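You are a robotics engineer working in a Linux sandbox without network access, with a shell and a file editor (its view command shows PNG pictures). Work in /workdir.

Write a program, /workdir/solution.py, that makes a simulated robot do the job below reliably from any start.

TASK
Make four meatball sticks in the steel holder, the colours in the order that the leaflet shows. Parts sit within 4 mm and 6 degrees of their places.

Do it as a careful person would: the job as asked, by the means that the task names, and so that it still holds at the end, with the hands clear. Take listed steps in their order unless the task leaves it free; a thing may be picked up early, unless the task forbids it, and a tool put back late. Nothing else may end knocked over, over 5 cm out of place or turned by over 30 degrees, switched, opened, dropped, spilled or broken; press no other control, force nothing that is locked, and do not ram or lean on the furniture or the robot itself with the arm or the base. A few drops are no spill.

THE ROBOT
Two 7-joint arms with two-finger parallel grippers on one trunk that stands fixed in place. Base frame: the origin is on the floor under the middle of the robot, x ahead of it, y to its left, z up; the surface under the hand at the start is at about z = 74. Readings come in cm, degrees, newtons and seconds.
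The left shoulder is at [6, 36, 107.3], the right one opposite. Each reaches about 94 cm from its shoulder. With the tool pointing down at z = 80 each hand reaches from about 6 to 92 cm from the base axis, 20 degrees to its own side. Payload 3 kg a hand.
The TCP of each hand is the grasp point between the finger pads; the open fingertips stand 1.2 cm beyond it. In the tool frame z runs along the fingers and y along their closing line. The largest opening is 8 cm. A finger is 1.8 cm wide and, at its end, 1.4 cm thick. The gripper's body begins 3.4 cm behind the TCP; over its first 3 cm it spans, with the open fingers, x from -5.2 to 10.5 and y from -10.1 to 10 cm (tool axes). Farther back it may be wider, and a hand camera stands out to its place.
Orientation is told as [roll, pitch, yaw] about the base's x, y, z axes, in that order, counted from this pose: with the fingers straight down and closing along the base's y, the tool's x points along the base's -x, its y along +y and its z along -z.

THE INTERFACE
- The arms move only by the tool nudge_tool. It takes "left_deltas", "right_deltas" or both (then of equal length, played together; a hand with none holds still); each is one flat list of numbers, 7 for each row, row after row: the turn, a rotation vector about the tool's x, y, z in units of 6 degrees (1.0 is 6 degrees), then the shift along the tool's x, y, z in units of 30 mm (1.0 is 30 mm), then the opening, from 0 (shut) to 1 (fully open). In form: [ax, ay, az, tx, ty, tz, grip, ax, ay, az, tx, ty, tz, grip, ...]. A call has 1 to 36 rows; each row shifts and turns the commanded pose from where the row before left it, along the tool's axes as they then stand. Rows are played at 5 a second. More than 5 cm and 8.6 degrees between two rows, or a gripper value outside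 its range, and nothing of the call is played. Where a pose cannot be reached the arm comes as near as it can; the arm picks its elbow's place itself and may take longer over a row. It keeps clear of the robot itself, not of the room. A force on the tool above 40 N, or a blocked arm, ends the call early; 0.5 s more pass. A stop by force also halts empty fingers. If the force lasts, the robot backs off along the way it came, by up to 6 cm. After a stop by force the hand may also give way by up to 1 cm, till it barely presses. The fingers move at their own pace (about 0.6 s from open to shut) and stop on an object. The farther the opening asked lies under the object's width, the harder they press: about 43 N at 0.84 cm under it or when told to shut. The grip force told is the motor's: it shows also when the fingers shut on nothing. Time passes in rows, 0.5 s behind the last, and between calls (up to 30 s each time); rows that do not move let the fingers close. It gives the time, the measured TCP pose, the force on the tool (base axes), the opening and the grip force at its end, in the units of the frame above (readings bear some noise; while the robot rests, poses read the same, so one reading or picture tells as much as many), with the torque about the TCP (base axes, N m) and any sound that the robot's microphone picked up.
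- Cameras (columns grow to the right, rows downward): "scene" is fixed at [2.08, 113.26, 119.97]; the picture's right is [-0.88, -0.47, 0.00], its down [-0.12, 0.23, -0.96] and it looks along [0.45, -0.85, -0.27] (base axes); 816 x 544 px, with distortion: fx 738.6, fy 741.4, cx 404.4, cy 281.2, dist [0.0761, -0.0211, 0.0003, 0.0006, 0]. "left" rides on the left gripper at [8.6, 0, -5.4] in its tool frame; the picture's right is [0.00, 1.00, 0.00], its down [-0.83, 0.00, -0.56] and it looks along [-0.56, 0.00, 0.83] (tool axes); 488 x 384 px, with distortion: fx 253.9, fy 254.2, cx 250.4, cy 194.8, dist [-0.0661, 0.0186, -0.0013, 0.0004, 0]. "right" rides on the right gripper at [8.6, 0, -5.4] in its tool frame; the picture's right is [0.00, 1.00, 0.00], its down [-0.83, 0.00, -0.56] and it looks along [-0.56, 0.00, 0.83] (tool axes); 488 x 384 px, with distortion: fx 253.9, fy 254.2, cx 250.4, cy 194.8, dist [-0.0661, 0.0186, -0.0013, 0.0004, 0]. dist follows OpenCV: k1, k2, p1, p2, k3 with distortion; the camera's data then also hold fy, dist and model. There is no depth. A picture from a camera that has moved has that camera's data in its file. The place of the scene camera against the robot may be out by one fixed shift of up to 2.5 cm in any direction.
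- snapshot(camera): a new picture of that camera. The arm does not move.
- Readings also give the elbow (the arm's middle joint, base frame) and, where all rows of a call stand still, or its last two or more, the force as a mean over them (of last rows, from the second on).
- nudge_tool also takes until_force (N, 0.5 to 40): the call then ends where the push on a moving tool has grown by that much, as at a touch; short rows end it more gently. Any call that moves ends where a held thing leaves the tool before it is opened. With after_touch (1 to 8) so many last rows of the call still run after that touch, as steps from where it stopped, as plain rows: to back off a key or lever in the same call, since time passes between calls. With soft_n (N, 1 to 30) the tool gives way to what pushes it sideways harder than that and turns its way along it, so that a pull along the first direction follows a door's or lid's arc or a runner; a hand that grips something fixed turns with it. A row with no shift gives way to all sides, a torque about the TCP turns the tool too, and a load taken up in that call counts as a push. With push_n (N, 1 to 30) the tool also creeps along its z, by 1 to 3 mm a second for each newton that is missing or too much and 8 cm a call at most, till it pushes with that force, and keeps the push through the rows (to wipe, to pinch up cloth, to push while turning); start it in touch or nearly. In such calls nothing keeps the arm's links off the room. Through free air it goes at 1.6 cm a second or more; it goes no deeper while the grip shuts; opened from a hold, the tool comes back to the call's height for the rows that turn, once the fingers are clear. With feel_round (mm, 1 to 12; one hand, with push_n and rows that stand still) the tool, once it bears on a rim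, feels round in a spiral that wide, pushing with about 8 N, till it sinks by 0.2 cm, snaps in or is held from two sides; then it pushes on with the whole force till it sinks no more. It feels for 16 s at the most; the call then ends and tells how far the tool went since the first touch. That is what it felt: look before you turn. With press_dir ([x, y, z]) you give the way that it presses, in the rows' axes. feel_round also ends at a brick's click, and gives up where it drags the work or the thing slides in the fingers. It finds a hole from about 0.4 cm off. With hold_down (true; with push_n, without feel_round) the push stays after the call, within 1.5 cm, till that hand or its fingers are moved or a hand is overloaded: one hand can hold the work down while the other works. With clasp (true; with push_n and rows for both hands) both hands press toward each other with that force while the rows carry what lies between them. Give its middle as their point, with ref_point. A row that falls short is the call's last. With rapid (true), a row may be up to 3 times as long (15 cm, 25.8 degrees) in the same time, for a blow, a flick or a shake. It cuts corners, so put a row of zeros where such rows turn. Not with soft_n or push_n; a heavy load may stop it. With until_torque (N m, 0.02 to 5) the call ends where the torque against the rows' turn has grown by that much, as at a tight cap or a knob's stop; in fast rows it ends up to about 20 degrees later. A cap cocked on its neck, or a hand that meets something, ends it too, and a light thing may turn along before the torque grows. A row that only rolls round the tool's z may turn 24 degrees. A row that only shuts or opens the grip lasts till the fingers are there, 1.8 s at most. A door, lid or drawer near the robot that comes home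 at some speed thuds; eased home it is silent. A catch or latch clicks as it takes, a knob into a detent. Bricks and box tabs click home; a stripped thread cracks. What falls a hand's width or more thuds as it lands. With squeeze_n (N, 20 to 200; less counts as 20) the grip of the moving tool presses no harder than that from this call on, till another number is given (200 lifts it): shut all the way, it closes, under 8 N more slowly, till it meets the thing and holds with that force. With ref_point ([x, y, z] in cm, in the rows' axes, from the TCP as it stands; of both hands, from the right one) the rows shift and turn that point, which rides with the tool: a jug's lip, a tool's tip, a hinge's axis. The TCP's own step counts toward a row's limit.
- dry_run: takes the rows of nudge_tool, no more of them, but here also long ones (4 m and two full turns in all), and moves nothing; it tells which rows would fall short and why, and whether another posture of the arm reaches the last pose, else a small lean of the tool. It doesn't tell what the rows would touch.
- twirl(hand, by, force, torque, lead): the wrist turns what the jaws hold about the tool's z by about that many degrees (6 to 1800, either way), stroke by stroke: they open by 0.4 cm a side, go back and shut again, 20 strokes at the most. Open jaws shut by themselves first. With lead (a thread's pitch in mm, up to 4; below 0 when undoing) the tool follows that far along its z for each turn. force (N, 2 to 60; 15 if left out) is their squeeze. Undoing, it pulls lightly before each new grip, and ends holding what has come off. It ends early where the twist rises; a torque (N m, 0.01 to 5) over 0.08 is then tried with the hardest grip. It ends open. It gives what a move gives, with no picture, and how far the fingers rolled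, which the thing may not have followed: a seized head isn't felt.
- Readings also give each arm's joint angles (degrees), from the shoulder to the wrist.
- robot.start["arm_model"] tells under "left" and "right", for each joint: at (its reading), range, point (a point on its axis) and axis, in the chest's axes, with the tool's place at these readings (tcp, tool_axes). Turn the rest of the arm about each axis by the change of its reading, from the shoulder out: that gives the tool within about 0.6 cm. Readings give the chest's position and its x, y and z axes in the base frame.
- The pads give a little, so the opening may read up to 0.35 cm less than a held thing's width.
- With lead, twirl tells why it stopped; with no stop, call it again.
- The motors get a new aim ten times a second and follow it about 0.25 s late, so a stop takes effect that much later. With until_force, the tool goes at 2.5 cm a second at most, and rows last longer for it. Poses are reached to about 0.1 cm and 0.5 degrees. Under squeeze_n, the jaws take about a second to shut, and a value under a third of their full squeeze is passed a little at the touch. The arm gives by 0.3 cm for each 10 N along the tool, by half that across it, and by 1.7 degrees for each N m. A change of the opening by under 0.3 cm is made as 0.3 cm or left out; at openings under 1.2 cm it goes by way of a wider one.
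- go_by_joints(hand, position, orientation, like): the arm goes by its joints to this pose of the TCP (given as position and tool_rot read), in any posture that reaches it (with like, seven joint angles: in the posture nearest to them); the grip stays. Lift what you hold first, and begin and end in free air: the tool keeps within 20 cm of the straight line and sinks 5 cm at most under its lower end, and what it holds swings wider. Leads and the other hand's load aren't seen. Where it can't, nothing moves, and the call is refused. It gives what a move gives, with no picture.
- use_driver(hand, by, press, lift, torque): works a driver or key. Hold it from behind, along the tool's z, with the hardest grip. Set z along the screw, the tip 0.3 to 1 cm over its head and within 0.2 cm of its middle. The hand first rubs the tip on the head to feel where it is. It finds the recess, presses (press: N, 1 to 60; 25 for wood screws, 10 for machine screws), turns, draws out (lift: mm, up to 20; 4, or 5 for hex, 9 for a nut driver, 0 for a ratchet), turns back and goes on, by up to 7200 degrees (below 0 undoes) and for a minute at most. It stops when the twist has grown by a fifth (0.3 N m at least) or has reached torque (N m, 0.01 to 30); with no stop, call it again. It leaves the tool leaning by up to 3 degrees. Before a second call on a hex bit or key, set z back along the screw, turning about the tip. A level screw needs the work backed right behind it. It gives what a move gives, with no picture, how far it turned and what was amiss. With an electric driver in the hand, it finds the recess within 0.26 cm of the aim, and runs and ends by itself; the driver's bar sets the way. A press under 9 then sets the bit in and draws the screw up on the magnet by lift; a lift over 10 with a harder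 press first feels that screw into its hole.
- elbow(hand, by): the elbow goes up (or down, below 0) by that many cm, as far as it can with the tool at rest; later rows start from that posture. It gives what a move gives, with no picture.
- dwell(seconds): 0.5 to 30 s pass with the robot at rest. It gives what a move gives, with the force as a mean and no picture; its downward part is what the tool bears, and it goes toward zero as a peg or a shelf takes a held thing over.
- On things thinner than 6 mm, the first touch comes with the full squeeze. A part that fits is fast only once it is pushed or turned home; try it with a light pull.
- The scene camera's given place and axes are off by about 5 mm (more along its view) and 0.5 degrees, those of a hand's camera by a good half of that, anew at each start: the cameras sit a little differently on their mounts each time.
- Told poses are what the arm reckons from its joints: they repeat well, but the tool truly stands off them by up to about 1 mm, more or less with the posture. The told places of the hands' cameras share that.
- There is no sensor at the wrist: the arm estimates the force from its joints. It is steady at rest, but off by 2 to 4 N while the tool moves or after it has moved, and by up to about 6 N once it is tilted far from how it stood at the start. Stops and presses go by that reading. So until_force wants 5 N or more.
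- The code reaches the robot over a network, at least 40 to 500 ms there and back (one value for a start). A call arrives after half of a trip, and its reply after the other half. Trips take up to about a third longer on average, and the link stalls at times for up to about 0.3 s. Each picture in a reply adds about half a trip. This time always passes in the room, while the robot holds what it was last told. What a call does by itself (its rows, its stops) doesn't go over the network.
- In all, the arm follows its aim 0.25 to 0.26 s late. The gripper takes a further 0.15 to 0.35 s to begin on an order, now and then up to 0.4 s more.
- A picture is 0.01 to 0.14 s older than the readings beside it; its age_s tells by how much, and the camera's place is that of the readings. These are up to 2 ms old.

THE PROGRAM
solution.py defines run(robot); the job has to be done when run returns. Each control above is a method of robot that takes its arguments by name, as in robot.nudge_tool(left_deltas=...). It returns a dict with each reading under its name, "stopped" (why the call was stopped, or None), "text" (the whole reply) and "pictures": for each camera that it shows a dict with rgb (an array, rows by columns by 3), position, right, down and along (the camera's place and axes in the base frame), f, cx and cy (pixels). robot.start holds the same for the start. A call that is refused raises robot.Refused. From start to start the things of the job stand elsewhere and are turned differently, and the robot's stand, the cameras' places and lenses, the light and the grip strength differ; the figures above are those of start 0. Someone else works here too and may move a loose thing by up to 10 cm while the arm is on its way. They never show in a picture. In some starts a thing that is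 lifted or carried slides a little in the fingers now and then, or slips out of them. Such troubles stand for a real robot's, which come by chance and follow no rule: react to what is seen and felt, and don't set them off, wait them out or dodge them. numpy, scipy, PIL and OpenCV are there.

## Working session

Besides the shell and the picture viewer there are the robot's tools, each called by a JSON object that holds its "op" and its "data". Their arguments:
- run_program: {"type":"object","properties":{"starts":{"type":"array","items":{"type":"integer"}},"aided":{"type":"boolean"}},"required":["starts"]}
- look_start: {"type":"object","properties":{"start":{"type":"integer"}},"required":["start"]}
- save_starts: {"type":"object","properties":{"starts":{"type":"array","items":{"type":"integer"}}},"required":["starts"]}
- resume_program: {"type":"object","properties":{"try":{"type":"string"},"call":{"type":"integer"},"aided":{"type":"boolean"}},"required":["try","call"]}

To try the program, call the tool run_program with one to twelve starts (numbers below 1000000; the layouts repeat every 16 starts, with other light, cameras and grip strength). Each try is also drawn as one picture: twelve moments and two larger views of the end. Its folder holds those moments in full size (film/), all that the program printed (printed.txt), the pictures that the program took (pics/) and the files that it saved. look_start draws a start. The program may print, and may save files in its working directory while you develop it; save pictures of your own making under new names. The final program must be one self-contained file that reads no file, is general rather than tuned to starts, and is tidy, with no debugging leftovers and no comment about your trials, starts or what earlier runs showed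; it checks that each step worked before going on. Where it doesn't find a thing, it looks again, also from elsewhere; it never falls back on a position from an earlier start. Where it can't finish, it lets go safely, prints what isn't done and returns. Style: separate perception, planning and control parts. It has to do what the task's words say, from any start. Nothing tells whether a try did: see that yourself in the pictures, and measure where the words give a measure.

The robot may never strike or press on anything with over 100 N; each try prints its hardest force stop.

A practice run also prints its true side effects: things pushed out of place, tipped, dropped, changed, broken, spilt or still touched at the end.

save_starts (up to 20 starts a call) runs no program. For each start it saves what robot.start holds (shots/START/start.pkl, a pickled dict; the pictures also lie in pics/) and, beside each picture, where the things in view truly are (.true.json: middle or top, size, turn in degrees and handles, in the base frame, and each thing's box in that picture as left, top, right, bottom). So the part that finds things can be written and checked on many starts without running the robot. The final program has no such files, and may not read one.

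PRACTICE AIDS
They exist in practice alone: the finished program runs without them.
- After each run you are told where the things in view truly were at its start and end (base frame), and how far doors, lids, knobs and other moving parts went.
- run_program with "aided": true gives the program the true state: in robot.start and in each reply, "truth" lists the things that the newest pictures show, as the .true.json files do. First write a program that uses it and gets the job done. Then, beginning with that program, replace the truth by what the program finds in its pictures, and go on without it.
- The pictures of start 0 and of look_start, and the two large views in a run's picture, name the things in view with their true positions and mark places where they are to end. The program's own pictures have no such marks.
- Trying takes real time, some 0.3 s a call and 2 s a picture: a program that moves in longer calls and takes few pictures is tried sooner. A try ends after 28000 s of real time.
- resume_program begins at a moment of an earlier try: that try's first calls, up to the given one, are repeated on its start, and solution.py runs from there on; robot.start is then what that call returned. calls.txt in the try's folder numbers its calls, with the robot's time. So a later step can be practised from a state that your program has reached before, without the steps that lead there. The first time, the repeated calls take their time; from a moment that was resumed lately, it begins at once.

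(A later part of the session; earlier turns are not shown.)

```bash
cd /workdir && cat src/e_ball.py src/f_stick.py src/g_leaflet.py src/h_scene.py
```

```text
# ---- balls ---------------------------------------------------------------------------

@dataclass(eq=False)
class Ball:
    centre: np.ndarray
    colour: str
    trust: float = 3.0
    distance: float = 50.0      # from which the centre was seen
    axis: np.ndarray = None     # of the hole, where that is known


def outline_rays(view, centres, angles, sizes=(1.0,)):
    """Rays (centre, angle, size) that graze balls of these relative sizes at these centres."""
    line = np.atleast_2d(centres) - view.origin
    first, second = across(line)
    ring = (np.cos(angles)[:, None] * first[:, None] + np.sin(angles)[:, None] * second[:, None])
    sine = np.clip(BALL_RADIUS * np.asarray(sizes) / np.linalg.norm(line, axis=1)[:, None], 0, 0.9)
    return (ring[:, :, None] * sine[:, None, :, None]
            + unit(line)[:, None, None] * np.sqrt(1 - sine ** 2)[:, None, :, None])


def in_plain_sight(view, centre):
    rays = outline_rays(view, centre, np.linspace(0, 2 * np.pi, 12), (0.5, 1.3))
    return view.sees(view.project(view.origin + rays)).all()


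def ball_likeness(view, centres):
    """For each centre, the share of a ball's outline that is warmer, or darker, within than without."""
    angles = np.linspace(0, 2 * np.pi, 16, endpoint=False)
    pixels = view.project(view.origin + outline_rays(view, centres, angles, (0.65, 1.3)))
    seen = view.sees(pixels).all(2) & ~is_red(sample(view.smooth, pixels[:, :, 1]))
    step = np.diff(sample(np.dstack([view.warmth + view.redness, view.lightness]), pixels), axis=2)[:, :, 0]
    warmer = (np.tanh(-step[..., 0] / 0.09) * seen).sum(1)
    darker = (np.tanh(step[..., 1] / 0.4) * seen).sum(1)
    return np.maximum(warmer, darker) / np.maximum(seen.sum(1), 0.75 * len(angles))


def fit_ball(view, centre, axis=None, doubt=3.0):
    """Fit a ball's outline near a centre. Gives the centre and the share of the outline found."""
    angles, expected = np.linspace(0, 2 * np.pi, 72, endpoint=False), centre
    image = np.dstack([30 * view.lightness, 60 * view.warmth, 90 * view.redness])
    for reach in (0.3, 0.15, 0.1):
        radius = view.matrix[0, 0] * BALL_RADIUS / np.linalg.norm(centre - view.origin)
        reach = max(reach, 2.0 / radius)
        sizes = np.linspace(1 - reach, 1 + reach, int(4 * reach * radius) + 3)
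        rays = outline_rays(view, centre, angles, sizes)[0]
        pixels = view.project(view.origin + rays)
        slope = np.linalg.norm(np.gradient(sample(image, pixels), axis=1), axis=2)
        at, strength = crest(slope)
        use = view.sees(pixels[:, [0, -1]]).all(1)
        if axis is not None:
            use &= np.abs(unit(rays[:, -1] - rays[:, 0]) @ axis) < 0.93
        if use.sum() < 16:
            return centre, 0.0
        edge = unit(rays[:, 0] + (rays[:, -1] - rays[:, 0]) * (at / (len(sizes) - 1))[:, None])[use]
        weight = np.minimum(strength[use] / 1.5, 1)

        def misses(c):
            gap = np.linalg.norm(np.cross(edge, c - view.origin), axis=1) - BALL_RADIUS
            return gap * radius / BALL_RADIUS

        centre = least_squares(lambda c: np.r_[weight * misses(c), (c - expected) / doubt], centre,
                               loss="cauchy", f_scale=0.4 + reach * radius / 8).x
    hits = (np.abs(misses(centre)) < 0.5 + 0.02 * radius) & (strength[use] > 0.5)
    return centre, hits.sum() / max(use.sum(), 30)


def face_colours(view, centre, sizes):
    """The median colour over rings round a ball's centre; None where they are all hidden."""
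    rays = outline_rays(view, centre, np.linspace(0, 2 * np.pi, 24), sizes)
    pixels = view.project(view.origin + rays.reshape(-1, 3))
    seen = view.sees(pixels)
    return np.median(sample(view.rgb, pixels[seen]), axis=0) if seen.any() else None


def ball_colour(view, centre):
    """Which kind a loose ball is; None if it has the colour of none."""
    face, ground = (face_colours(view, centre, sizes) for sizes in ((0.4, 0.6, 0.8), (1.6, 1.9, 2.2)))
    if face is None or ground is None or face[1] > 1.25 * face[0]:
        return None
    if face[0] > 1.25 * face[1] and face[0] > 1.8 * face[2]:
        return PRAWN
    whole = np.median(view.rgb[::4, ::4], axis=(0, 1))
    return FISH if face[0] > 0.78 * np.sqrt(ground.max() * whole.max()) else BLACK


def resting_place(view, centre, tray, holder):
    """The point of the line of sight to a ball at which it would rest: on the holder's plate, the tray or the table."""
    on_plate, on_tray, on_table = (view.on_level(view.project(centre), holder.origin[2] + height + BALL_HALF)
                                   for height in (PLATE_TOP, TRAY_FLOOR, 0))
    places = [on_tray if tray.outside(on_tray) < 0 else on_table] if holder.outside(on_tray) > 0.5 else []
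    to_sockets = [np.linalg.norm(socket_place(holder, k, PLATE_TOP + BALL_HALF) - on_plate) for k in range(STICKS)]
    if holder.outside(on_plate) < 0 and min(to_sockets) > 1.7:
        places.append(on_plate)
    return min(places, key=lambda place: np.linalg.norm(place - centre), default=None)


def spot_balls(view, tray, holder):
    """The balls that one picture shows at rest."""
    height, width = view.free.shape
    pixels = np.dstack(np.meshgrid(np.arange(0, width, 2.5), np.arange(0, height, 2.5)))
    centres = view.on_level(pixels, holder.origin[2] + BALL_HALF + TRAY_FLOOR)
    near = np.linalg.norm(centres - view.origin, axis=2) < 58
    score = np.zeros(near.shape)
    if near.any():
        score[near] = ball_likeness(view, centres[near])
    found = []
    for i, j in peaks(blur(score, 0.8), 7, 0.6)[:24]:
        centre, share = fit_ball(view, centres[i, j])
        place, trust = resting_place(view, centre, tray, holder), share * ball_likeness(view, centre)[0]
        if place is not None and trust > 0.55:
            distance = np.linalg.norm(place - view.origin)
            if np.linalg.norm(centre - place) < 0.14 * distance:
                found.append(Ball(place, ball_colour(view, centre), trust * max(1, 40 / distance), distance))
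    kept = []
    for ball in sorted(found, key=lambda b: -b.trust):
        if ball.colour and all(np.linalg.norm(ball.centre - b.centre) > 2.3 for b in kept):
            kept.append(ball)
    return kept


def hole_axis(view, centre, clarity=0.87):
    """The axis of a ball's hole, found as a mouth darker than its rim; None if none shows this clearly."""
    toward = unit(view.origin - centre)
    facing = np.linspace(0.3, 1, 1200)[:, None]
    turn = np.arange(len(facing))[:, None] * np.pi * (3 - np.sqrt(5))
    first, second = across(toward)
    axes = facing * toward + np.sqrt(1 - facing ** 2) * (np.cos(turn) * first + np.sin(turn) * second)
    first, second = across(axes)
    angles = np.linspace(0, 2 * np.pi, 16, endpoint=False)[:, None]
    ring = np.cos(angles) * first[:, None] + np.sin(angles) * second[:, None]
    pixels = view.project(np.stack([centre + height * axes[:, None] + radius * ring
                                    for radius, height in ((0.3, 1.12), (0.64, BALL_HALF))]))
    glint = int(0.45 * view.matrix[0, 0] / np.linalg.norm(view.origin - centre)) | 1
    matt = cv2.morphologyEx(view.lightness, cv2.MORPH_OPEN, disc(glint))
    darker = np.diff(sample(matt, pixels), axis=0)[0]
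    clear = np.tanh(darker / 0.1).mean(1) * (view.sees(pixels).mean((0, 2)) > 0.9)
    if clear.max() < clarity:
        return None
    depth = np.minimum(darker, 1.2).mean(1) * (clear > clear.max() - 0.1)
    return unit(np.maximum(depth - 0.85 * depth.max(), 0) @ axes)


def tilt_of(axis):
    """The angle of a line to the vertical."""
    return np.degrees(np.arccos(np.clip(np.abs(axis[..., 2]), 0, 1)))


def held_ball(view, ball):
    """The ball in the fingers (tool frame) as it shows now, for it may have slid or turned."""
    slides = np.array([[0.15 * slide, aside, slide] for slide in np.arange(-0.9, 0.9, 0.025)
                       for aside in np.linspace(-0.1, 0.1, 5)])
    rays = outline_rays(view, view.from_tool(ball.centre + slides), np.radians(range(0, 360, 8)), (0.95, 1.05))
    pixels = view.project(view.origin + rays)
    use = view.sees(pixels).all(2) & (np.abs(unit(rays[:, :, 1] - rays[:, :, 0])[..., 2]) < 0.93)
    step = np.diff(sample(np.dstack([view.lightness, 2 * view.warmth, 3 * view.redness]), pixels), axis=2)[:, :, 0]
    outline = (np.tanh(np.linalg.norm(step, axis=2) / 0.25) * use).sum(1) / np.maximum(use.sum(1), 1)
    centre = ball.centre + slides[(outline - 0.1 * np.linalg.norm(slides, axis=1)).argmax()]
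    axis = hole_axis(view, view.from_tool(centre), clarity=0.82)
    turned = axis is not None and abs(axis @ view.tool_axes @ ball.axis) < np.cos(np.radians(10))
    return Ball(centre, ball.colour, axis=axis @ view.tool_axes if turned else ball.axis)


def ball_shown_at(view, place):
    """Whether a ball shows about at a place on a stick."""
    centre, share = fit_ball(view, place, UP, doubt=0.5)
    aside = np.linalg.norm(np.cross(centre - place, unit(place - view.origin)))
    return share > 0.6 and aside < 0.65 and np.linalg.norm(centre - place) < 2.5


# ---- sticks --------------------------------------------------------------------------

@dataclass(eq=False)
class Stick:
    foot: np.ndarray
    tip: np.ndarray

    @property
    def axis(self):
        return unit(self.tip - self.foot)

    @property
    def fallen(self):
        return angle_between(self.axis, UP) > 12

    def at(self, distances):
        """Points at these distances from the foot."""
        return self.foot + np.asarray(distances)[..., None] * self.axis


def stick_in_socket(holder, index):
    """How a stick should stand in a socket."""
    return Stick(*(socket_place(holder, index, BORE_BOTTOM + length) for length in (0, STICK_LENGTH)))


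def probes_beside(view, points, axis, offsets):
    """For points on a line, the points at these offsets to its sides as a camera sees it."""
    return points[:, None] + unit(np.cross(axis, points - view.origin))[:, None] * offsets[:, None]


def stick_profiles(view, points, axis, reach):
    """How much warmer than its two sides a stick-wide band is, at offsets beside each point.

    Gives that contrast (zero where hidden) and the probed points, both by point and offset.
    """
    probes = probes_beside(view, points, axis, np.arange(-reach - 0.45, reach + 0.46, 0.05))
    pixels = view.project(probes)
    warmth = ndimage.gaussian_filter1d(sample(view.warmth, pixels), 1.6, axis=1)
    seen = view.sees(pixels)
    contrast = warmth[:, 9:-9] - np.maximum(warmth[:, :-18], warmth[:, 18:])
    return np.maximum(contrast, 0) * (seen[:, 9:-9] & seen[:, :-18] & seen[:, 18:]), probes[:, 9:-9]


def fit_stick(views, stick, span=(3.5, 13.2), foot_doubt=1.0, reaches=(1.2, 0.4)):
    """Fit a stick's line to the pictures, along a span of its length.

    Gives the stick, moved only sideways, and for each picture the share of the span that shows it.
    """
    stations, sideways = np.linspace(*span, 32), np.array(across(stick.axis))

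    def moved(shift):
        foot, tip = np.array([stick.foot, stick.tip]) + shift.reshape(2, 2) @ sideways
        return Stick(foot, foot + STICK_LENGTH * unit(tip - foot))

    shift = np.zeros(4)
    for reach in reaches:
        guess, rays, origins, clear = moved(shift), [], [], []
        for view in views:
            contrast, probes = stick_profiles(view, guess.at(stations), guess.axis, reach)
            middle = ndimage.gaussian_filter1d(contrast, 2.0, axis=1)
            at, _ = crest(middle)
            points = probes[:, 0] + (probes[:, 1] - probes[:, 0]) * at[:, None]
            rays.append(unit(points - view.origin))
            origins.append(view.origin[None])
            clear.append(contrast.max(1) > 0.18)
        rays, origins, clear = np.array(rays), np.array(origins), np.array(clear)

        def misses(shift):
            line = moved(shift)
            return (unit(np.cross(rays, line.axis)) * (line.foot - origins)).sum(2)

        stiffness = 0.05 / np.array([foot_doubt, foot_doubt, 1.0, 1.0])
        shift = least_squares(lambda s: np.r_[misses(s)[clear], s * stiffness], shift,
                              loss="cauchy", f_scale=reach / 8).x
    return moved(shift), ((np.abs(misses(shift)) < 0.08) & clear).mean(1)


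def bamboo_end(view, points, axis, reach=0.1):
    """Where the bamboo ends along points 0.04 cm apart that run out over a stick's end.

    Gives the index of that point, the middle of the bamboo just before it, and how sharply it
    ends (1 at best).
    """
    contrast, probes = stick_profiles(view, points, axis, reach)
    strength = contrast.max(1)
    present = np.clip(strength / (0.7 * np.percentile(strength, 85) + 0.05), 0, 1)
    sums = np.r_[0, np.cumsum(present)]
    drop = (2 * sums[20:-20] - sums[:-40] - sums[40:]) / 20
    end = 20 + drop.argmax()
    at, _ = crest(ndimage.gaussian_filter1d(contrast[end - 20:end].mean(0), 2.0)[None])
    return end, probes[end, 0] + (probes[end, 1] - probes[end, 0]) * at[0], drop.max()


def rise_of(view, stick):
    """How much farther up a stick ends than its fitted line says."""
    stations = np.arange(STICK_LENGTH - 2.5, STICK_LENGTH + 4.5, 0.04)
    return stations[bamboo_end(view, stick.at(stations), stick.axis)[0]] - STICK_LENGTH


def held_stick(view, stick):
    """The stick in the fingers (tool frame) as it shows now, for it may have swung about its grip.

    The camera lies in the plane of that swing. So a swing is told only by the foot of a stick that
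    hangs along the fingers; of one held across them, only the sideways lean is taken.
    """
    length = -stick.foot @ stick.axis
    grip = stick.at(length)
    if abs(stick.axis[2]) < 0.8:
        fitted, shown = fit_stick([view], Stick(*view.from_tool([stick.foot, stick.tip])), span=(0.5, length - 1.2))
        aside = view.to_tool(fitted.foot)[1] if shown[0] > 0.3 else stick.foot[1]
        foot = np.array([stick.foot[0], aside, stick.foot[2]])
    else:
        arm = (stick.foot - grip) * [1, 0, 1]
        swings = Rotation.from_rotvec(np.arange(-0.6, 0.6, 0.04 / length)[:, None] * [0, 1, 0])
        points = view.from_tool(grip + swings.apply(arm))
        end, edge, sharpness = bamboo_end(view, points, view.tool_axes @ arm, reach=0.6)
        if sharpness < 0.5 or not view.sees(view.project(points[end + 15])):
            return stick
        foot = view.to_tool(edge - 0.85 * STICK_RADIUS * unit(points[end] - points[end - 1]))
    return Stick(foot, foot + STICK_LENGTH * unit(grip - foot))


def streaks(view):
    """A map of the pixels that belong to something thin and warmer than its two sides."""
    return (cv2.morphologyEx(view.warmth, cv2.MORPH_TOPHAT, np.ones((13, 13))) > 0.2).astype(np.float32)


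def standing_sticks(views, tray, table_z):
    """The sticks that stand upright on the tray, roughly placed."""
    x, y = np.meshgrid(*(np.arange(-half, half, 0.25) for half in tray.half), indexing="ij")
    ground = tray.outer(np.dstack([x, y, 0 * x]))[..., :2]
    ridges = [streaks(view) for view in views]
    heights, score = table_z + np.arange(6.0, 14.0), np.zeros(x.shape)
    for z in heights:
        points = np.dstack([ground, np.full(x.shape, z)])
        votes = np.array([np.where(view.sees(pixels), sample(ridge, pixels), np.nan) for view, ridge
                          in zip(views, ridges) for pixels in [view.project(points)]])
        agreed = (np.nansum(votes, 0) > 1.5) & (np.nansum(1 - votes, 0) < 0.6)
        score += blur(ndimage.maximum_filter(agreed, 4).astype(np.float32), 1.0) / len(heights)
    feet = [np.r_[ground[i, j], table_z + TRAY_FLOOR] for i, j in peaks(score, 13, 0.4)]
    sticks = []
    for foot in feet:
        stick, shown = fit_stick(views, Stick(foot, foot + STICK_LENGTH * UP))
        fresh = all(np.linalg.norm(stick.at(7) - other.at(7)) > 1.5 for other in sticks)
        if fresh and (shown > 0.5).sum() >= 2 and not stick.fallen:
            sticks.append(stick)
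    return sticks


def streak_ends(view):
    """The rays to the two ends of each long, straight streak in a picture."""
    mask, ends = (streaks(view) * view.free).astype(np.uint8), []
    for _ in range(16):
        lines = cv2.HoughLines(mask, 3, np.pi / 360, 70)
        if lines is None:
            break
        offset, angle = lines[0, 0]
        normal = np.array([np.cos(angle), np.sin(angle)])
        pixels = np.argwhere(mask)[:, ::-1]
        pixels = pixels[np.abs(pixels @ normal - offset) < 5]
        along = pixels @ [-normal[1], normal[0]]
        run = max(np.split(pixels[along.argsort()], np.flatnonzero(np.diff(np.sort(along)) > 22) + 1), key=len)
        mask[run[:, 1], run[:, 0]] = 0
        if len(run) > 50:
            way = np.linalg.svd(run - run.mean(0), full_matrices=False)[2][0]
            along = (run - run.mean(0)) @ way
            ends.append(view.rays(run.mean(0) + np.outer([along.min(), along.max()], way)))
    return ends


def meeting_point(first, first_ray, second, second_ray):
    """Where the rays from two places come nearest to each other, and how far apart they are there."""
    a, b = np.linalg.lstsq(np.c_[first_ray, -second_ray], second - first, rcond=None)[0]
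    one, other = first + a * first_ray, second + b * second_ray
    return (one + other) / 2, np.linalg.norm(one - other)


def fallen_sticks(views, table_z):
    """The sticks that lie or lean, roughly placed and either way round; the surest come first."""
    found = []
    for (one, ends), (other, other_ends) in itertools.combinations([(v, streak_ends(v)) for v in views], 2):
        for rays, other_rays, way in itertools.product(ends, other_ends, (1, -1)):
            (foot, miss), (tip, tip_miss) = (meeting_point(one.origin, a, other.origin, b)
                                             for a, b in zip(rays, other_rays[::way]))
            fault = max(miss, tip_miss, abs(np.linalg.norm(tip - foot) - STICK_LENGTH) / 2)
            if fault < 0.7 and -1 < min(foot[2], tip[2]) - table_z < SOCKET_TOP + 1:
                stick = Stick(foot, foot + STICK_LENGTH * unit(tip - foot))
                stick, shown = fit_stick(views, stick, span=(0.8, 13.2))
                if stick.fallen and angle_between(stick.axis, -UP) > 12 and (shown > 0.6).sum() >= 2:
                    found.append((shown[shown > 0.6].sum() - fault, stick))
    return [stick for _, stick in sorted(found, key=lambda entry: -entry[0])]


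def end_shape(view, stick):
    """How ill a stick's tip end fits a square end and a point, and how far out each would put it."""
    stations, window = np.arange(-3.4, 2.0, 0.05), np.arange(-2.0, 0.6, 0.05)
    probes = probes_beside(view, stick.at(STICK_LENGTH + stations), stick.axis, np.linspace(-0.5, 0.5, 21))
    yellow = sample(view.rgb[..., 0] - view.rgb[..., 2], view.project(probes))
    amount = yellow[:, 3:-3].mean(1) - (yellow[:, :3].mean(1) + yellow[:, -3:].mean(1)) / 2
    shapes = np.array([np.ones(len(window)), np.minimum(0.4 - 0.6 * window / POINT_LENGTH, 1)]) * (window < 0)
    pieces = np.lib.stride_tricks.sliding_window_view(amount + 1e-6, len(window))
    likeness = unit(ndimage.gaussian_filter1d(shapes, 1.5)) @ unit(pieces).T
    return 1.002 - likeness.max(1), stations[likeness.argmax(1)] - window[0]


def measure_fallen(views, stick):
    """A fallen stick fitted to close pictures, or None; and whether it is sure which end is the point."""
    stick, shown = fit_stick(views, stick, span=(1.0, 13.0))
    if shown.min() < 0.5 or not stick.fallen:
        return None, False
    ways = [stick, Stick(stick.tip, stick.foot)]
    misfit, beyond = np.moveaxis([[end_shape(view, way) for view in views] for way in ways], 2, 0)
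    pointed = np.log(misfit[..., 0] / misfit[..., 1]).sum(1)
    end, *best = np.unravel_index(misfit.argmin(), misfit.shape)
    ends = ways[end].at(beyond[(end, *best)] + np.array([0, STICK_LENGTH]))
    return Stick(*ends if pointed.argmax() == end else ends[::-1]), np.ptp(pointed) > 2.0


# ---- leaflet -------------------------------------------------------------------------

def even_row(score):
    """The best four peaks of a map that stand side by side at even gaps, from left to right; or None."""
    rows = []
    for row in itertools.combinations(sorted(map(tuple, peaks(score, 25, 0.55)[:16]), key=lambda p: p[1]), STICKS):
        gaps = np.diff(row, axis=0)
        if np.abs(gaps - gaps.mean(0)).max() < 5 and np.abs(gaps[:, 0]).max() < 10 and 26 < gaps[:, 1].mean() < 42:
            rows.append(np.array(row))
    return max(rows, key=lambda row: score[tuple(row.T)].sum(), default=None)


def read_leaflet(view, foot):
    """The colours of each stick, from the red end and from the bottom up, and the rays to the sticks.

    The picture is laid flat on a leaning plane through the foot point, and the drawing of the
    finished job is found as four stacks of three balls in an even row. Gives None if it is unclear.
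    """
    aside, upward = np.meshgrid(np.arange(-24, 24, 0.1), np.arange(-6, 24, 0.1))
    slope = heading(0) * np.sin(LEAFLET_LEAN) + UP * np.cos(LEAFLET_LEAN)
    plane = foot + aside[..., None] * heading(-90) + upward[..., None] * slope
    pixels = view.project(plane)
    seen = view.sees(pixels).astype(np.float32)
    light, warmth, redness = (sample(m, pixels) for m in (view.lightness, view.warmth, view.redness))
    shade = blur(ndimage.grey_closing(light, 51), 6) - light
    paper = (shade < 0.12) * seen
    warmth, redness = (m - blur(m * paper, 25) / (blur(paper, 25) + 1e-6) for m in (warmth, redness))
    kinds = {PRAWN: warmth > 0.45, BLACK: (shade > 0.6) & (warmth < 0.3),
             FISH: (warmth > 0.05) & (warmth < 0.4) & (shade < 0.6)}
    shares = np.array([blur(mask * seen, 2.5) for mask in kinds.values()])
    ball, margin = shares.max(0), blur(paper, 2.5)

    steps = np.array([(rise, slant) for rise in range(10, 18) for slant in (-1, 0, 1)])
    stacks = np.array([ball + np.roll(ball, step, (0, 1)) + np.roll(ball, -step, (0, 1)) for step in steps])
    score = stacks.max(0) / LAYERS * np.minimum(np.roll(margin, 15, 1), np.roll(margin, -15, 1))
    middles = even_row(blur(score, 1.5))
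    if middles is None:
        return None

    order = []
    for middle in middles:
        step = steps[stacks[:, middle[0], middle[1]].argmax()]
        sites = [shares[(slice(None), *(middle + k * step))] for k in (-1, 0, 1)]
        if min(site.max() for site in sites) < 0.55:
            return None
        order.append([list(kinds)[site.argmax()] for site in sites])
    red = (redness > 0.25) & (redness > 0.75 * warmth)
    marks = [red[max(i - 45, 0):i - 18, max(j + way * 18 - 16, 0):j + way * 18 + 16].sum()
             for way, (i, j) in ((-1, middles[0]), (1, middles[-1]))]
    if max(marks) < 8 + 3 * min(marks):
        return None
    return order if marks[0] > marks[1] else order[::-1], unit(plane[tuple(middles.T)] - view.origin)


def locate_leaflet(sightings, table_z):
    """The frame of the leaflet's lower edge, from (origin, rays to the drawn sticks) of two views."""
    (first, first_rays), (second, second_rays) = sightings
    points = np.array([meeting_point(first, a, second, b)[0] for a, b in zip(first_rays, second_rays)])
    feet = points - (points[:, 2:] - table_z) * [np.tan(LEAFLET_LEAN), 0, 1]
    leftward = unit(np.polyfit(range(STICKS), feet, 1)[0] * -1)
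    return Frame(feet.mean(0) - 1.9 * leftward, bearing(leftward), np.array([LEAFLET_HALF, 0]))


# ---- what is known of the table --------------------------------------------------------

@dataclass
class Scene:
    tray: Frame
    holder: Frame
    leaflet: Frame                                  # its lower edge
    balls: list = field(default_factory=list)       # loose ones
    sticks: list = field(default_factory=list)      # loose ones
    stands: list = field(default_factory=list)
    seated: dict = field(default_factory=dict)      # socket -> its stick
    stacks: list = field(default_factory=lambda: [[] for _ in range(STICKS)])
    mishaps: list = field(default_factory=list)     # poses from which a look or a grip failed

    @property
    def table_z(self):
        return self.holder.origin[2]

    @property
    def back(self):
        """The x from which on the leaflet and the shelves may stand, behind the tray."""
        return self.tray.origin[0] + self.tray.half[1] + 2.5

    def behind_leaflet(self, view, point):
        """Whether the line of sight to a point passes through the leaflet."""
        x, y, z = self.leaflet.inner(np.linspace(view.origin, point, 40)).T
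        return ((np.abs(x) < self.leaflet.half[0]) & (y < -z * np.tan(LEAFLET_LEAN))).any()

    def behind_stack(self, view, point):
        """Whether the line of sight to a point passes through a ball on a stick."""
        places = [socket_place(self.holder, index, layer_height(layer))
                  for index, stack in enumerate(self.stacks) for layer in range(len(stack))]
        return any(np.linalg.norm(np.cross(place - point, unit(view.origin - point))) < BALL_RADIUS for place in places)

    def ground(self, points):
        return self.table_z + np.maximum(TRAY_FLOOR * (self.tray.outside(points) < 0),
                                         PLATE_TOP * (self.holder.outside(points) < 0))

    @property
    def sticks_missing(self):
        return STICKS - len(self.sticks) - len(self.seated)

    def move_holder(self, holder):
        self.holder, self.seated = holder, {index: stick_in_socket(holder, index) for index in self.seated}

    def note_sticks(self, seen):
        """Take in those of the sticks seen that are loose and new, as long as some are missing."""
        for stick in seen:
            known = [*self.sticks, *self.seated.values()]
            new = all(np.linalg.norm((stick.at(7) - other.at(7))[:2]) > 2.5 or stick.fallen != other.fallen
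                      for other in known)
            if self.sticks_missing > 0 and new and (stick.fallen or self.holder.outside(stick.at(5)) > 0):
                self.sticks.append(stick)

    def note_balls(self, view):
        """Take in what a picture shows of the loose balls; gives those that it shows."""
        shown = []
        for seen in spot_balls(view, self.tray, self.holder):
            if self.behind_leaflet(view, seen.centre) or self.behind_stack(view, seen.centre):
                continue
            known = min(self.balls, key=lambda b: np.linalg.norm(b.centre - seen.centre), default=None)
            if known is None or np.linalg.norm(known.centre - seen.centre) > 1.8:
                self.balls.append(known := seen)
            else:
                known.trust = min(known.trust + seen.trust, 3.0)
                if seen.distance < known.distance + 8:
                    known.centre, known.colour, known.distance = seen.centre, seen.colour, seen.distance
            shown.append(known)
        for ball in self.balls:
            distance = np.linalg.norm(ball.centre - view.origin)
            if ball not in shown and distance < 50 and in_plain_sight(view, ball.centre):
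                ball.trust -= 3.0 if distance < 20 and not self.behind_stack(view, ball.centre) else 0.5
        self.balls = [ball for ball in self.balls if ball.trust > 0]
        return shown
```

```bash
cd /workdir && cat src/i_plan.py src/j_arm.py
```

```text
# ======================================================================================
# Planning: where the hand fits, which arm does what, and by which way
# ======================================================================================

BALL_GRIP = np.array([0.0, 0.0, 0.55])      # a held ball's centre, in the tool's frame
BALL_OPENING, STICK_OPENING = 4.6, 2.6
STICK_GRIP = 12.5                           # from the foot
HOVER = 7.0
YAWS, PITCHES = range(-195, 196, 15), (0, -10, -20, 10, 20, 30, 40, 50, 60)
UPRIGHT = 16.0                              # a ball tilted more than this is first stood up
URGENCY = 85.0                              # so much cost is accepted to take a fallen stick first
DETOUR = 45.0                               # the cost of putting a part down to take it anew
TIGHT = 75.0                                # a ball whose grip costs more is first pushed into the open
YAW_RANGE = {"left": (-190, 100), "right": (-100, 190)}     # about the bearing from the shoulder
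PARK = {"left": make_pose([42, 45, 104]), "right": make_pose([42, -45, 104])}


def spheres(start, end, radius, spacing=1.0):
    count = int(np.linalg.norm(np.subtract(end, start)) / spacing) + 2
    return np.c_[np.linspace(start, end, count), np.full(count, radius)]


def obstacles(scene, spare=()):
    """All that the hand must miss, as rows of x, y, z, radius; but for the spared things."""
    holder, tray, z = scene.holder, scene.tray, scene.table_z
    parts = [[[*ball.centre, BALL_RADIUS]] for ball in scene.balls if ball not in spare]
    parts += [spheres(foot + 0.6 * UP, foot + 1.3 * UP, 1.0) for foot in scene.stands]
    parts += [spheres(s.foot, s.at(STICK_LENGTH - 0.3), 0.35, 0.7)
              for s in [*scene.sticks, *scene.seated.values()] if s not in spare]
    for index, stack in enumerate(scene.stacks):
        heights = [PLATE_TOP + 0.8, SOCKET_TOP - 0.8]
        parts.append(spheres(*(socket_place(holder, index, h) for h in heights), 1.15))
        parts += [[[*socket_place(holder, index, layer_height(k)), 1.6]] for k in range(len(stack))]
    for frame, level in ((holder, z + PLATE_TOP), (tray, z + TRAY_RIM)):
        corners = Frame(np.r_[frame.origin[:2], level - 0.3], frame.yaw, frame.half - 0.3).corners
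        parts += [spheres(a, b, 0.3, 0.8) for a, b in zip(corners, np.roll(corners, 1, axis=0))]
    parts.append(spheres(*holder.outer([[12.8, -2.7, 3.2], [12.8, 2.7, 3.2]]), 0.4))
    width = scene.leaflet.half[0]
    for height in np.arange(0, 28, 2.0):
        depth = -height * np.tan(LEAFLET_LEAN)
        corners = scene.leaflet.outer([[-width, -16, height], [-width, depth, height],
                                       [width, depth, height], [width, -16, height]])
        parts += [spheres(a, b, 0.5, 2.5) for a, b in zip(corners, corners[1:])]
    for depth in (0, 6, 12, 18):
        parts.append(spheres([scene.back + depth, -70, z + SHELF_HEIGHT + 0.5],
                             [scene.back + depth, 70, z + SHELF_HEIGHT + 0.5], 0.5, 5.0))
    return np.concatenate(parts)


def hand_boxes(opening, held=None):
    """Body, camera, wrist, fingers and the part they hold, as low and high corners in the tool's frame."""
    boxes = [((-2.5, -10.3, -6.5), (2.5, 10.3, -3.4)), ((-3.1, -10.3, -10), (3.1, 10.3, -6.5)),
             ((-5.2, -3, -8.4), (0, 3, -4.2)), ((0, -1.5, -9.5), (10.6, 1.5, -4.2)),
             ((-4.7, -10.3, -15), (4.7, 10.3, -10)), ((-5.2, -5.5, -29), (5.2, 5.5, -15))]
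    for thickness, low, high in ((1.45, -0.5, 1.2), (1.9, -1.0, -0.5), (2.35, -1.6, -1.0), (2.9, -3.4, -1.6)):
        inner, outer = opening / 2, opening / 2 + thickness
        boxes += [((-0.9, inner, low), (0.9, outer, high)), ((-0.9, -outer, low), (0.9, -inner, high))]
    if isinstance(held, Ball):
        boxes.append((held.centre - BALL_HALF, held.centre + BALL_HALF))
    elif isinstance(held, Stick):
        boxes += [(point - 0.3, point + 0.3) for point in held.at(np.linspace(0, STICK_LENGTH, 10))]
    return np.array(boxes, float)


def clearances(poses, boxes, things):
    """For each pose, the least gap between the hand and the things, up to 5 cm."""
    gaps = []
    for pose in poses:
        local = (things[:, :3] - pose[:3]) @ axes_of(pose)
        near = ((local > boxes[:, 0].min(0) - 7) & (local < boxes[:, 1].max(0) + 7)).all(1)
        beyond = np.maximum(boxes[:, None, 0] - local[near], local[near] - boxes[:, None, 1])
        distance = np.linalg.norm(np.maximum(beyond, 0), axis=2) + np.minimum(beyond.max(2), 0)
        gaps.append((distance - things[near, 3]).min(initial=5.0))
    return np.array(gaps)


def over_ground(scene, pose, boxes):
    """How high the hand's lowest part is over the table, the tray or the plate."""
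    corners = np.concatenate([box_corners(*box) for box in boxes]) @ axes_of(pose).T + pose[:3]
    return (corners[:, 2] - scene.ground(corners)).min()


def crowding(gaps):
    """The cost of passing this near to things."""
    return 4 * np.maximum(2.0 - gaps, 0) ** 2 + 150 * np.maximum(0.3 - gaps, 0)


def strain(side, pose):
    """The cost of a pose for the arm's joints; infinite where it is out of reach."""
    tool_z = axes_of(pose)[:, 2]
    line = pose[:3] - 20.7 * tool_z - SHOULDER[side]
    stretch = np.hypot(line @ tool_z, np.linalg.norm(np.cross(line, tool_z)) - 8.8)
    twist = pose[5] - bearing(pose[:3] - SHOULDER[side])
    if not (28 < stretch < 71 and YAW_RANGE[side][0] < twist < YAW_RANGE[side][1]):
        return np.inf
    return 0.6 * max(stretch - 66, 0) ** 2 + 0.03 * abs(pose[5]) + 0.15 * abs(pose[4])


def wariness(scene, pose):
    """The cost of a pose like those from which something failed."""
    return 25 * sum(np.linalg.norm(pose[:3] - other[:3]) < 4 and np.abs(pose[3:] - other[3:]).max() < 25
                    for other in scene.mishaps)


def pose_holding(point, grip, yaw, pitch):
    """The pose that brings a point of the tool's frame to a point of the base frame."""
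    pose = make_pose(point, yaw, pitch)
    return shifted(pose, -axes_of(pose) @ grip)


def ranked_poses(scene, side, point, grip, yaws, pitches, opening, spare=(), rises=(0, 3.5, HOVER)):
    """(cost, pose) for the ways in which a hand can come straight down on a point, best first."""
    things, boxes, ranked = obstacles(scene, spare), hand_boxes(opening), []
    for yaw, pitch in itertools.product(yaws, pitches):
        pose = pose_holding(point, grip, yaw, pitch)
        cost = max(strain(side, pose), strain(side, shifted(pose, rises[-1] * UP))) + wariness(scene, pose)
        lift = max(0.3 - over_ground(scene, pose, boxes), 0) if np.isfinite(cost) else np.inf
        if lift < 0.3:
            gap = clearances([shifted(pose, (lift + rise) * UP) for rise in rises], boxes, things).min()
            if gap > -0.5:
                ranked.append((cost + crowding(gap), shifted(pose, lift * UP)))
    return sorted(ranked, key=lambda entry: entry[0])


def socket_poses(scene, side, index, pitches):
    """(cost, pose) for working over a socket's stick, with room to look at it from both sides."""
    tip = socket_place(scene.holder, index, BORE_BOTTOM + STICK_LENGTH)
    ranked = ranked_poses(scene, side, tip, np.zeros(3), range(-45, 46, 15), pitches, BALL_OPENING,
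                          spare=scene.seated.values(), rises=(0, 5))
    ranked = [(cost + max(strain(side, look) for look in stereo_poses(tip, pose)), pose) for cost, pose in ranked]
    return sorted((entry for entry in ranked if np.isfinite(entry[0])), key=lambda entry: entry[0])


def stereo_poses(point, pose):
    """Two poses, turned like the given one, that show a stick's top from either side."""
    return [pose_holding(point, np.array([0, aside, 5.0]), pose[5], pose[4]) for aside in (3.2, -3.2)]


def steps_between(start, end, step, turn):
    """How many steps of at most this length and this many degrees lead from pose to pose."""
    change = end - start
    count = np.maximum(np.linalg.norm(change[..., :3], axis=-1) / step, np.linalg.norm(change[..., 3:], axis=-1) / turn)
    return np.maximum(np.ceil(count), 1)


def between(start, end, step, turn):
    """The poses of those steps, from after the start to the end."""
    return np.linspace(start, end, int(steps_between(start, end, step, turn)) + 1)[1:]


def way_points(scene, side, pose):
    """Poses by which the hand may leave or reach a pose: drawn back, raised, or leaning less or more."""
    xs = {min(pose[0], scene.back - gap) for gap in (-50, 7, 10, 14)}
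    zs = {max(pose[2], scene.table_z + level) for level in (0, 18.5, 21, 32)}
    pitches = {pose[4], *(pitch for pitch in (-20, 0, 20) if abs(pitch - pose[4]) > 2)}
    poses = [make_pose([x, pose[1], z], pose[5], pitch) for x, z, pitch in itertools.product(xs, zs, pitches)]
    return [p for p in poses if np.abs(p - pose).max() > 1.5 and np.isfinite(strain(side, p))]


def routes(scene, side, start, goal, boxes, slack=0.15):
    """Ways from pose to pose as lists of poses, best first; none is tighter than its own ends, but for a slack.

    A leg between two way points is checked only once it lies on the shortest way left.
    """
    things = obstacles(scene)
    start_gap, goal_gap = clearances([start, goal], boxes, things)
    least_gap = min(start_gap, max(goal_gap, -0.5), 0.5) - slack
    nodes = np.array([start, goal, *way_points(scene, side, start), *way_points(scene, side, goal)])
    nodes = nodes[(np.arange(len(nodes)) < 2) | (clearances(nodes, boxes, things) > least_gap)]
    costs, checked = steps_between(nodes[:, None], nodes, 1.0, 4.0) + 2, set()
    while True:
        totals, before = dijkstra(costs, indices=0, return_predecessors=True)
        if np.isinf(totals[1]):
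            return
        path = [1]
        while path[0] != 0:
            path.insert(0, before[path[0]])
        pairs = list(zip(path, path[1:]))
        if checked.issuperset(pairs):
            yield list(nodes[path[1:]])
            costs[max(pairs, key=lambda pair: costs[pair])] = np.inf
        for a, b in set(pairs) - checked:
            gaps = clearances(between(nodes[a], nodes[b], 1.0, 4.0), boxes, things)
            costs[a, b] += crowding(gaps).sum() if gaps.min() > least_gap else np.inf
            checked.add((a, b))


def free_spot(scene, near_y):
    """A place on the table before the tray, with room round it, that both arms reach."""
    front = scene.tray.origin[0] - scene.tray.half[1]
    spots = np.array([[front - gap, y, scene.table_z] for gap in (6, 9, 12) for y in range(-20, 21, 2)])
    others = np.array([b.centre for b in scene.balls] + [s.at(d) for s in scene.sticks for d in (0, 7, 14)]
                      + [scene.tray.origin])
    room = np.linalg.norm(spots[:, None, :2] - others[:, :2], axis=2).min(1)
    merit = np.minimum(room, 13) + 0.2 * (front - spots[:, 0]) - 0.1 * np.abs(spots[:, 1] - near_y)
    return spots[merit.argmax()]


@dataclass
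class Plan:
    """Which hand takes a part in which pose, and its pose over the socket (None: not in one go)."""
    cost: float
    part: object
    side: str
    pick: np.ndarray
    place: np.ndarray = None


@dataclass
class Push(Plan):
    """A stroke from the pose of the pick to that of the place, which should bring a ball to a goal."""
    goal: np.ndarray = None


def cheapest(plans):
    return min(filter(None, plans), key=lambda plan: plan.cost, default=None)


def mismatch(y, ys, socket_y, socket_ys):
    """The cost of taking the part at y for this socket; parts and sockets pair off from left to right."""
    return 40 * abs(np.mean(np.less(ys, y)) + 0.5 / len(ys)
                    - np.mean(np.less(socket_ys, socket_y)) - 0.5 / len(socket_ys))


def deliveries(scene, part, side, picks, index):
    """Plans that take a part in these poses to a socket, with the pitch kept so that it stays upright."""
    places = socket_poses(scene, side, index, [p for p in PITCHES if abs(p) <= 20])
    for cost, pick in picks:
        fitting = [(c, pose) for c, pose in places if pose[4] == pick[4]]
        extra, place = fitting[0] if fitting else (DETOUR, None)
        yield Plan(cost + extra, part, side, pick, place)


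def plan_standing_stick(scene, index, busy_side):
    socket_ys = [socket_place(scene.holder, k, 0)[1] for k in range(STICKS) if k not in scene.seated]
    plans = []
    standing = [stick for stick in scene.sticks if not stick.fallen]
    for stick, side in itertools.product(standing, SHOULDER):
        picks = ranked_poses(scene, side, stick.at(STICK_GRIP), np.zeros(3), range(-45, 46, 15), (0, -10, -20),
                             STICK_OPENING, spare=[stick], rises=(0, 2.5, 5.5))
        extra = 4 * (side != busy_side) + mismatch(stick.foot[1], [s.foot[1] for s in standing],
                                                   socket_place(scene.holder, index, 0)[1], socket_ys)
        plans += deliveries(scene, stick, side, [(cost + extra, pose) for cost, pose in picks], index)
    return cheapest(plan for plan in plans if plan.place is not None)


def in_hand(pose, stick):
    """A stick in the frame of the tool, once the fingers have shut on it at this pose and brought it into line."""
    axes = axes_of(pose)
    station = (pose[:3] + 0.8 * axes[:, 2] - stick.foot) @ stick.axis
    grip, axis = (stick.at(station) - pose[:3]) @ axes * [1, 0, 1], unit(stick.axis @ axes * [1, 0, 1])
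    return Stick(grip - station * axis, grip + (STICK_LENGTH - station) * axis)


def upright_pitch(held):
    """The tool's pitch at which a held stick stands upright."""
    return np.degrees(np.arctan2(held.axis[0], -held.axis[2]))


def pinch_opening(stick, yaw):
    """The opening that passes over a fallen stick with the hand at this yaw, in line with it or askew."""
    return 2.0 + 2.0 * abs(np.tan(np.radians(yaw - bearing(stick.axis))))


def pinches(scene, stick, skews):
    """(cost, side, pose, distance from the foot) for the grips on a fallen stick with the fingers' very ends."""
    things = obstacles(scene, [stick])
    for skew, side, station, pitch in itertools.product(skews, SHOULDER, np.arange(1.0, 13.0, 1.4), range(-50, 51, 10)):
        yaws = bearing(stick.axis) + skew + np.arange(-360, 361, 180)
        corner, opening = np.array([-0.9 * np.sign(pitch), 0, 1.2]), pinch_opening(stick, yaws[0])
        point = stick.at(station)
        point[2] = max(point[2] - 0.5, scene.ground(point) + STICK_RADIUS) + 0.25
        for cost, pick in ranked_poses(scene, side, point, corner, yaws, [pitch], opening, spare=[stick]):
            gap = clearances([shifted(pick, -0.45 * UP)], hand_boxes(opening), things)[0]
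            yield cost + crowding(gap) + abs(skew) + abs(station - 8), side, pick, station


def plan_fallen_stick(scene, stick, index):
    """A grip from which a fallen stick can be erected in a socket, or else any; askew only if none is at ease."""
    plans = []
    for cost, side, pick, station in pinches(scene, stick, [0]):
        held, places = in_hand(pick, stick), []
        if index is not None and station > 7.5 and -85 < upright_pitch(held) < 20:
            bottom = socket_place(scene.holder, index, BORE_BOTTOM)
            places = ranked_poses(scene, side, bottom, held.foot, range(-30, 31, 15), [upright_pitch(held)],
                                  STICK_OPENING, spare=[stick], rises=(0, 2, 4.5))
        extra, place = places[0] if places else (DETOUR, None)
        plans.append(Plan(cost + extra - URGENCY, stick, side, pick, place))
    if all(plan.cost > DETOUR + 30 - URGENCY for plan in plans):
        plans += [Plan(cost + DETOUR - URGENCY, stick, side, pick)
                  for cost, side, pick, _ in pinches(scene, stick, (-45, -30, -15, 15, 30, 45))]
    return cheapest(plans)


def plan_lay_down(scene, side, held):
    """The pose in which a held stick is laid on a free place, as flat as can be and along the tray; or None."""
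    spot, boxes, things, options = free_spot(scene, 0.0), hand_boxes(STICK_OPENING, held), obstacles(scene), []
    corners = np.concatenate([box_corners(*box) for box in boxes])
    for yaw, pitch in itertools.product(YAWS, range(-50, 51, 5)):
        pose = pose_holding(spot, held.at(STICK_LENGTH / 2), yaw, pitch)
        pose[2] = spot[2] + 0.3 - (corners @ axes_of(pose)[2]).min()
        way = axes_of(pose) @ held.axis
        cost = strain(side, pose) + wariness(scene, pose) + 60 * abs(way[2]) + 20 * abs(way[0])
        if np.isfinite(cost):
            options.append((cost + crowding(clearances([pose], boxes, things)[0]), pose))
    return min(options, key=lambda entry: entry[0], default=(0, None))[1]


def plan_fallen_looks(scene, stick):
    """The hand and the two poses that show a fallen stick well from either side; or None."""
    aside = 4.0 * heading(bearing(stick.axis) + 90)
    options = []
    for side in SHOULDER:
        pair = [ranked_poses(scene, side, stick.at(STICK_LENGTH / 2) + way * aside, np.array([1.0, 0, 14.0]),
                             range(-90, 91, 30), range(-40, 21, 10), MAX_OPENING, rises=(0,)) for way in (1, -1)]
        options += [(cost + other_cost, side, [pose, other]) for (cost, pose), (other_cost, other)
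                    in itertools.product(*pair) if (pose[3:] == other[3:]).all()]
    return min(options, key=lambda entry: entry[0])[1:] if options else None


def ball_picks(scene, side, ball):
    return ranked_poses(scene, side, ball.centre, BALL_GRIP, YAWS, PITCHES, BALL_OPENING, spare=[ball])


def plan_ball(scene, order, index, busy_side):
    """The best way to get a ball of the next colour for a socket, or None."""
    colour = order[index][len(scene.stacks[index])]
    socket_ys = [socket_place(scene.holder, k, 0)[1] for k in range(STICKS)
                 for wanted in order[k][len(scene.stacks[k]):] if wanted == colour]
    balls = sorted((b for b in scene.balls if b.colour == colour), key=lambda b: -b.trust)[:len(socket_ys)]
    plans = []
    for ball, side in itertools.product(balls, SHOULDER):
        extra = 4 * (side != busy_side) + mismatch(ball.centre[1], [b.centre[1] for b in balls],
                                                   socket_place(scene.holder, index, 0)[1], socket_ys)
        picks = [(cost + extra, pose) for cost, pose in ball_picks(scene, side, ball)]
        plans += deliveries(scene, ball, side, picks, index)
    if all(plan.cost > TIGHT for plan in plans):
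        plans += [plan_push(scene, ball) for ball in balls]
    return cheapest(plans)


def grip_cost(scene, ball, centre):
    """The cost of the best grip on a ball if it lay at this centre; with none, more the nearer it is to the sockets."""
    costs = [cost for side in SHOULDER
             for cost, _ in ranked_poses(scene, side, centre, BALL_GRIP, YAWS, PITCHES, BALL_OPENING, [ball])]
    return min(costs, default=3 * TIGHT - 10 * abs(scene.holder.inner(centre)[1]))


def plan_push(scene, ball):
    """A level stroke of the shut fingers that frees a ball from a tight place; None if none is needed or helps."""
    tightness = grip_cost(scene, ball, ball.centre)
    if tightness < TIGHT:
        return None
    things, boxes, travels, strokes = obstacles(scene, [ball]), hand_boxes(0.0), np.arange(0, 6.1, 0.25), {}
    for angle, turn, side in itertools.product(range(0, 360, 15), (0, 90, 180, 270), SHOULDER):
        way, touch = heading(angle), BALL_RADIUS + (1.45 if turn % 180 else 0.8)
        track = ball.centre + travels[:, None] * way
        free = (np.linalg.norm(track[:, None] - things[:, :3], axis=2) - things[:, 3]).min(1) > BALL_HALF - 0.1
        yaws = [yaw for yaw in YAWS if (yaw + turn - angle) % 360 == 0 and free[:5].all()]
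        pitches = [pitch for pitch in PITCHES if turn or pitch <= 20]
        for cost, start in ranked_poses(scene, side, ball.centre - (touch + 0.6) * way, np.array([0, 0, 0.9]),
                                        yaws, pitches, 0.0, [ball]):
            poses = [shifted(start, (0.6 + travel) * way) for travel in travels]
            clear = free & (clearances(poses, boxes, things) > 0) & [strain(side, pose) < 25 for pose in poses]
            last = np.argmin(np.r_[clear, False]) - 1
            if last > 2 and over_ground(scene, poses[last], boxes) > 0.1:
                goal = np.r_[track[last, :2], scene.ground(track[last]) + BALL_HALF]
                strokes.setdefault(angle, []).append(Push(cost - 20 * travels[last], ball, side, start, poses[last], goal))
    pushes = []
    for push in map(cheapest, strokes.values()):
        left = grip_cost(scene, ball, push.goal)
        if left < tightness - 5:
            pushes.append(replace(push, cost=TIGHT + 0.1 * push.cost + 0.4 * left))
    return cheapest(pushes)


def plan_hole_look(scene, ball, eyes):
    """The plan from over whose grip the camera sees most of the sides that these eyes have not faced; or None."""
    axes = np.array([heading(angle) + rise * UP for angle in range(0, 360, 10) for rise in (0.1, 0.4, 1.0, 3.0)])

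    def faced(eye):
        return np.abs(unit(axes) @ unit(eye - ball.centre)) > 0.62

    unseen = ~np.any([faced(eye) for eye in eyes], axis=0)
    return cheapest(Plan(cost - 150 * faced(eye_of(pose))[unseen].sum() / max(unseen.sum(), 1),
                         ball, side, shifted(pose, -HOVER * UP))
                    for side in SHOULDER for cost, pose in
                    ranked_poses(scene, side, ball.centre + HOVER * UP, BALL_GRIP, YAWS, (0, -15, -30),
                                 BALL_OPENING, rises=(0,)))


def tilt_left(held_axis, pitch):
    """How far an axis that is fixed in the tool's frame leans with the tool at this pitch."""
    return tilt_of(axes_of(make_pose([0, 0, 0], 0, pitch)) @ held_axis)


def plan_turn(scene, ball):
    """The grip from which the hand can turn a lying ball most nearly upright."""
    def tilt_after(pose):
        return min(tilt_left(ball.axis @ axes_of(pose), pitch) for pitch in PITCHES)

    return cheapest(Plan(cost + 1.5 * tilt_after(pose), ball, side, pose)
                    for side in SHOULDER for cost, pose in ball_picks(scene, side, ball))


def plan_set_down(scene, side, ball):
    """The pose in which a held ball is stood on a free place, as upright as can be; or None."""
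    centre = free_spot(scene, 0.0) + (BALL_HALF + 0.1) * UP
    ranked = ranked_poses(scene, side, centre, ball.centre, YAWS, range(-20, 61, 5), BALL_OPENING)
    return min(ranked, key=lambda entry: entry[0] + 3 * tilt_left(ball.axis, entry[1][4]), default=(0, None))[1]


def lowest_pose(scene, pose):
    """The pose lowered until the hand's body is just over the tips of the seated sticks."""
    tips = np.array([[*stick.at(STICK_LENGTH - 0.3), 0.3] for stick in scene.seated.values()])
    column = [shifted(pose, -depth * UP) for depth in np.arange(0, 6, 0.05)]
    clear = clearances(column, hand_boxes(BALL_OPENING), tips) > 0.4
    return column[max(np.argmin(np.r_[clear, False]) - 1, 0)]


def within_reach(side, pose):
    """The pose, drawn toward the shoulder as far as the arm's length asks."""
    toward = unit((SHOULDER[side] - pose[:3]) * [1, 1, 0])
    options = (shifted(pose, toward * distance) for distance in range(25))
    return next((option for option in options if strain(side, option) < 15), pose)


# ======================================================================================
# Control
# ======================================================================================

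class Setback(Exception):
    """A step did not work out; it can be tried anew."""


class Arm:
    """One arm with its gripper and its camera."""

    def __init__(self, robot, side):
        self.robot, self.side = robot, side
        self.mount_error = np.zeros(6)
        self.order = MAX_OPENING    # the opening asked
        self.held = None            # the ball or stick in the fingers, in the tool's frame
        self.first_posture = list(robot.start[f"{side}_joint angles"])
        self._read(robot.start)

    def _read(self, reply):
        self.pose = np.r_[reply[f"{self.side}_position"], reply[f"{self.side}_tool_rot"]].astype(float)
        middle = bearing(self.pose[:3] - SHOULDER[self.side]) + np.mean(YAW_RANGE[self.side])
        self.pose[5] = middle + (self.pose[5] - middle + 180) % 360 - 180
        self.width = reply[f"{self.side}_width"]
        if self.held and (self.width < 0.15 or "left the tool" in (reply["stopped"] or "")):
            self.open(max(self.width + 1, STICK_OPENING))
            raise Setback(f"a part slipped out of the {self.side} hand")

    def to_tool(self, point):
        return (point - self.pose[:3]) @ axes_of(self.pose)

    def from_tool(self, point):
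        return self.pose[:3] + axes_of(self.pose) @ point

    def _rows(self, way, step, turn):
        poses = [self.pose]
        for pose in way:
            poses += list(between(poses[-1], pose, step, turn))
        return [[*Rotation.from_matrix(axes_of(a).T @ axes_of(b)).as_rotvec(degrees=True) / 6,
                 *(b[:3] - a[:3]) @ axes_of(a) / 3, self.order / MAX_OPENING] for a, b in zip(poses, poses[1:])]

    def _play(self, rows, **options):
        """Play rows of nudge_tool; gives whether they ran to their end."""
        for first in range(0, len(rows), 36):
            deltas = {f"{self.side}_deltas": np.ravel(rows[first:first + 36]).tolist()}
            reply = self.robot.nudge_tool(**deltas, **options)
            self._read(reply)
            if reply["stopped"]:
                return False
        return True

    def can_go(self, way):
        rows = self._rows(way, 12, 30)[:36]
        reply = self.robot.dry_run(**{f"{self.side}_deltas": np.ravel(rows).tolist()})
        return "fall short" not in reply["text"]

    def move(self, *way, opening=None):
        """Go through free air along these poses."""
        self.order = self.order if opening is None else opening
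        done = self._play(self._rows(way, 3.0, 8.0))
        if not done or np.linalg.norm(self.pose[:3] - way[-1][:3]) > 1.5:
            raise Setback(f"the {self.side} hand did not get through")

    def unwind(self, *way):
        """Follow a way into the open as well as the joints allow, then park in the arm's first posture."""
        if not self._play(self._rows(way, 3.0, 8.0)):
            raise Setback(f"the {self.side} hand did not get through")
        place, turn = PARK[self.side].reshape(2, 3).tolist()
        try:
            self._read(self.robot.go_by_joints(hand=self.side, position=place, orientation=turn,
                                               like=self.first_posture))
        except self.robot.Refused:
            print(f"the {self.side} arm keeps its posture")

    def settle(self, pose, opening=None):
        """Go to a pose and take out what is left of the error."""
        for _ in range(3):
            self.move(pose, opening=opening)
            if np.linalg.norm(self.pose[:3] - pose[:3]) < 0.13 and np.abs(self.pose[3:] - pose[3:]).max() < 0.7:
                break

    def feel_way(self, *way, force=7.0, step=0.45):
        """Go slowly along these poses, up to a touch; gives whether they were gone to their end."""
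        return self._play(self._rows(way, step, 3.0), until_force=force)

    def shut(self):
        self.order = 0.0
        self._play([[0.0] * 7], squeeze_n=SQUEEZE)

    def open(self, opening):
        self.order, self.held = opening, None
        self._play([[0.0] * 6 + [opening / MAX_OPENING]] * 2)

    def look(self):
        picture = self.robot.snapshot(camera=self.side)["pictures"][self.side]
        return View(picture, self.width, self.mount_error)
```

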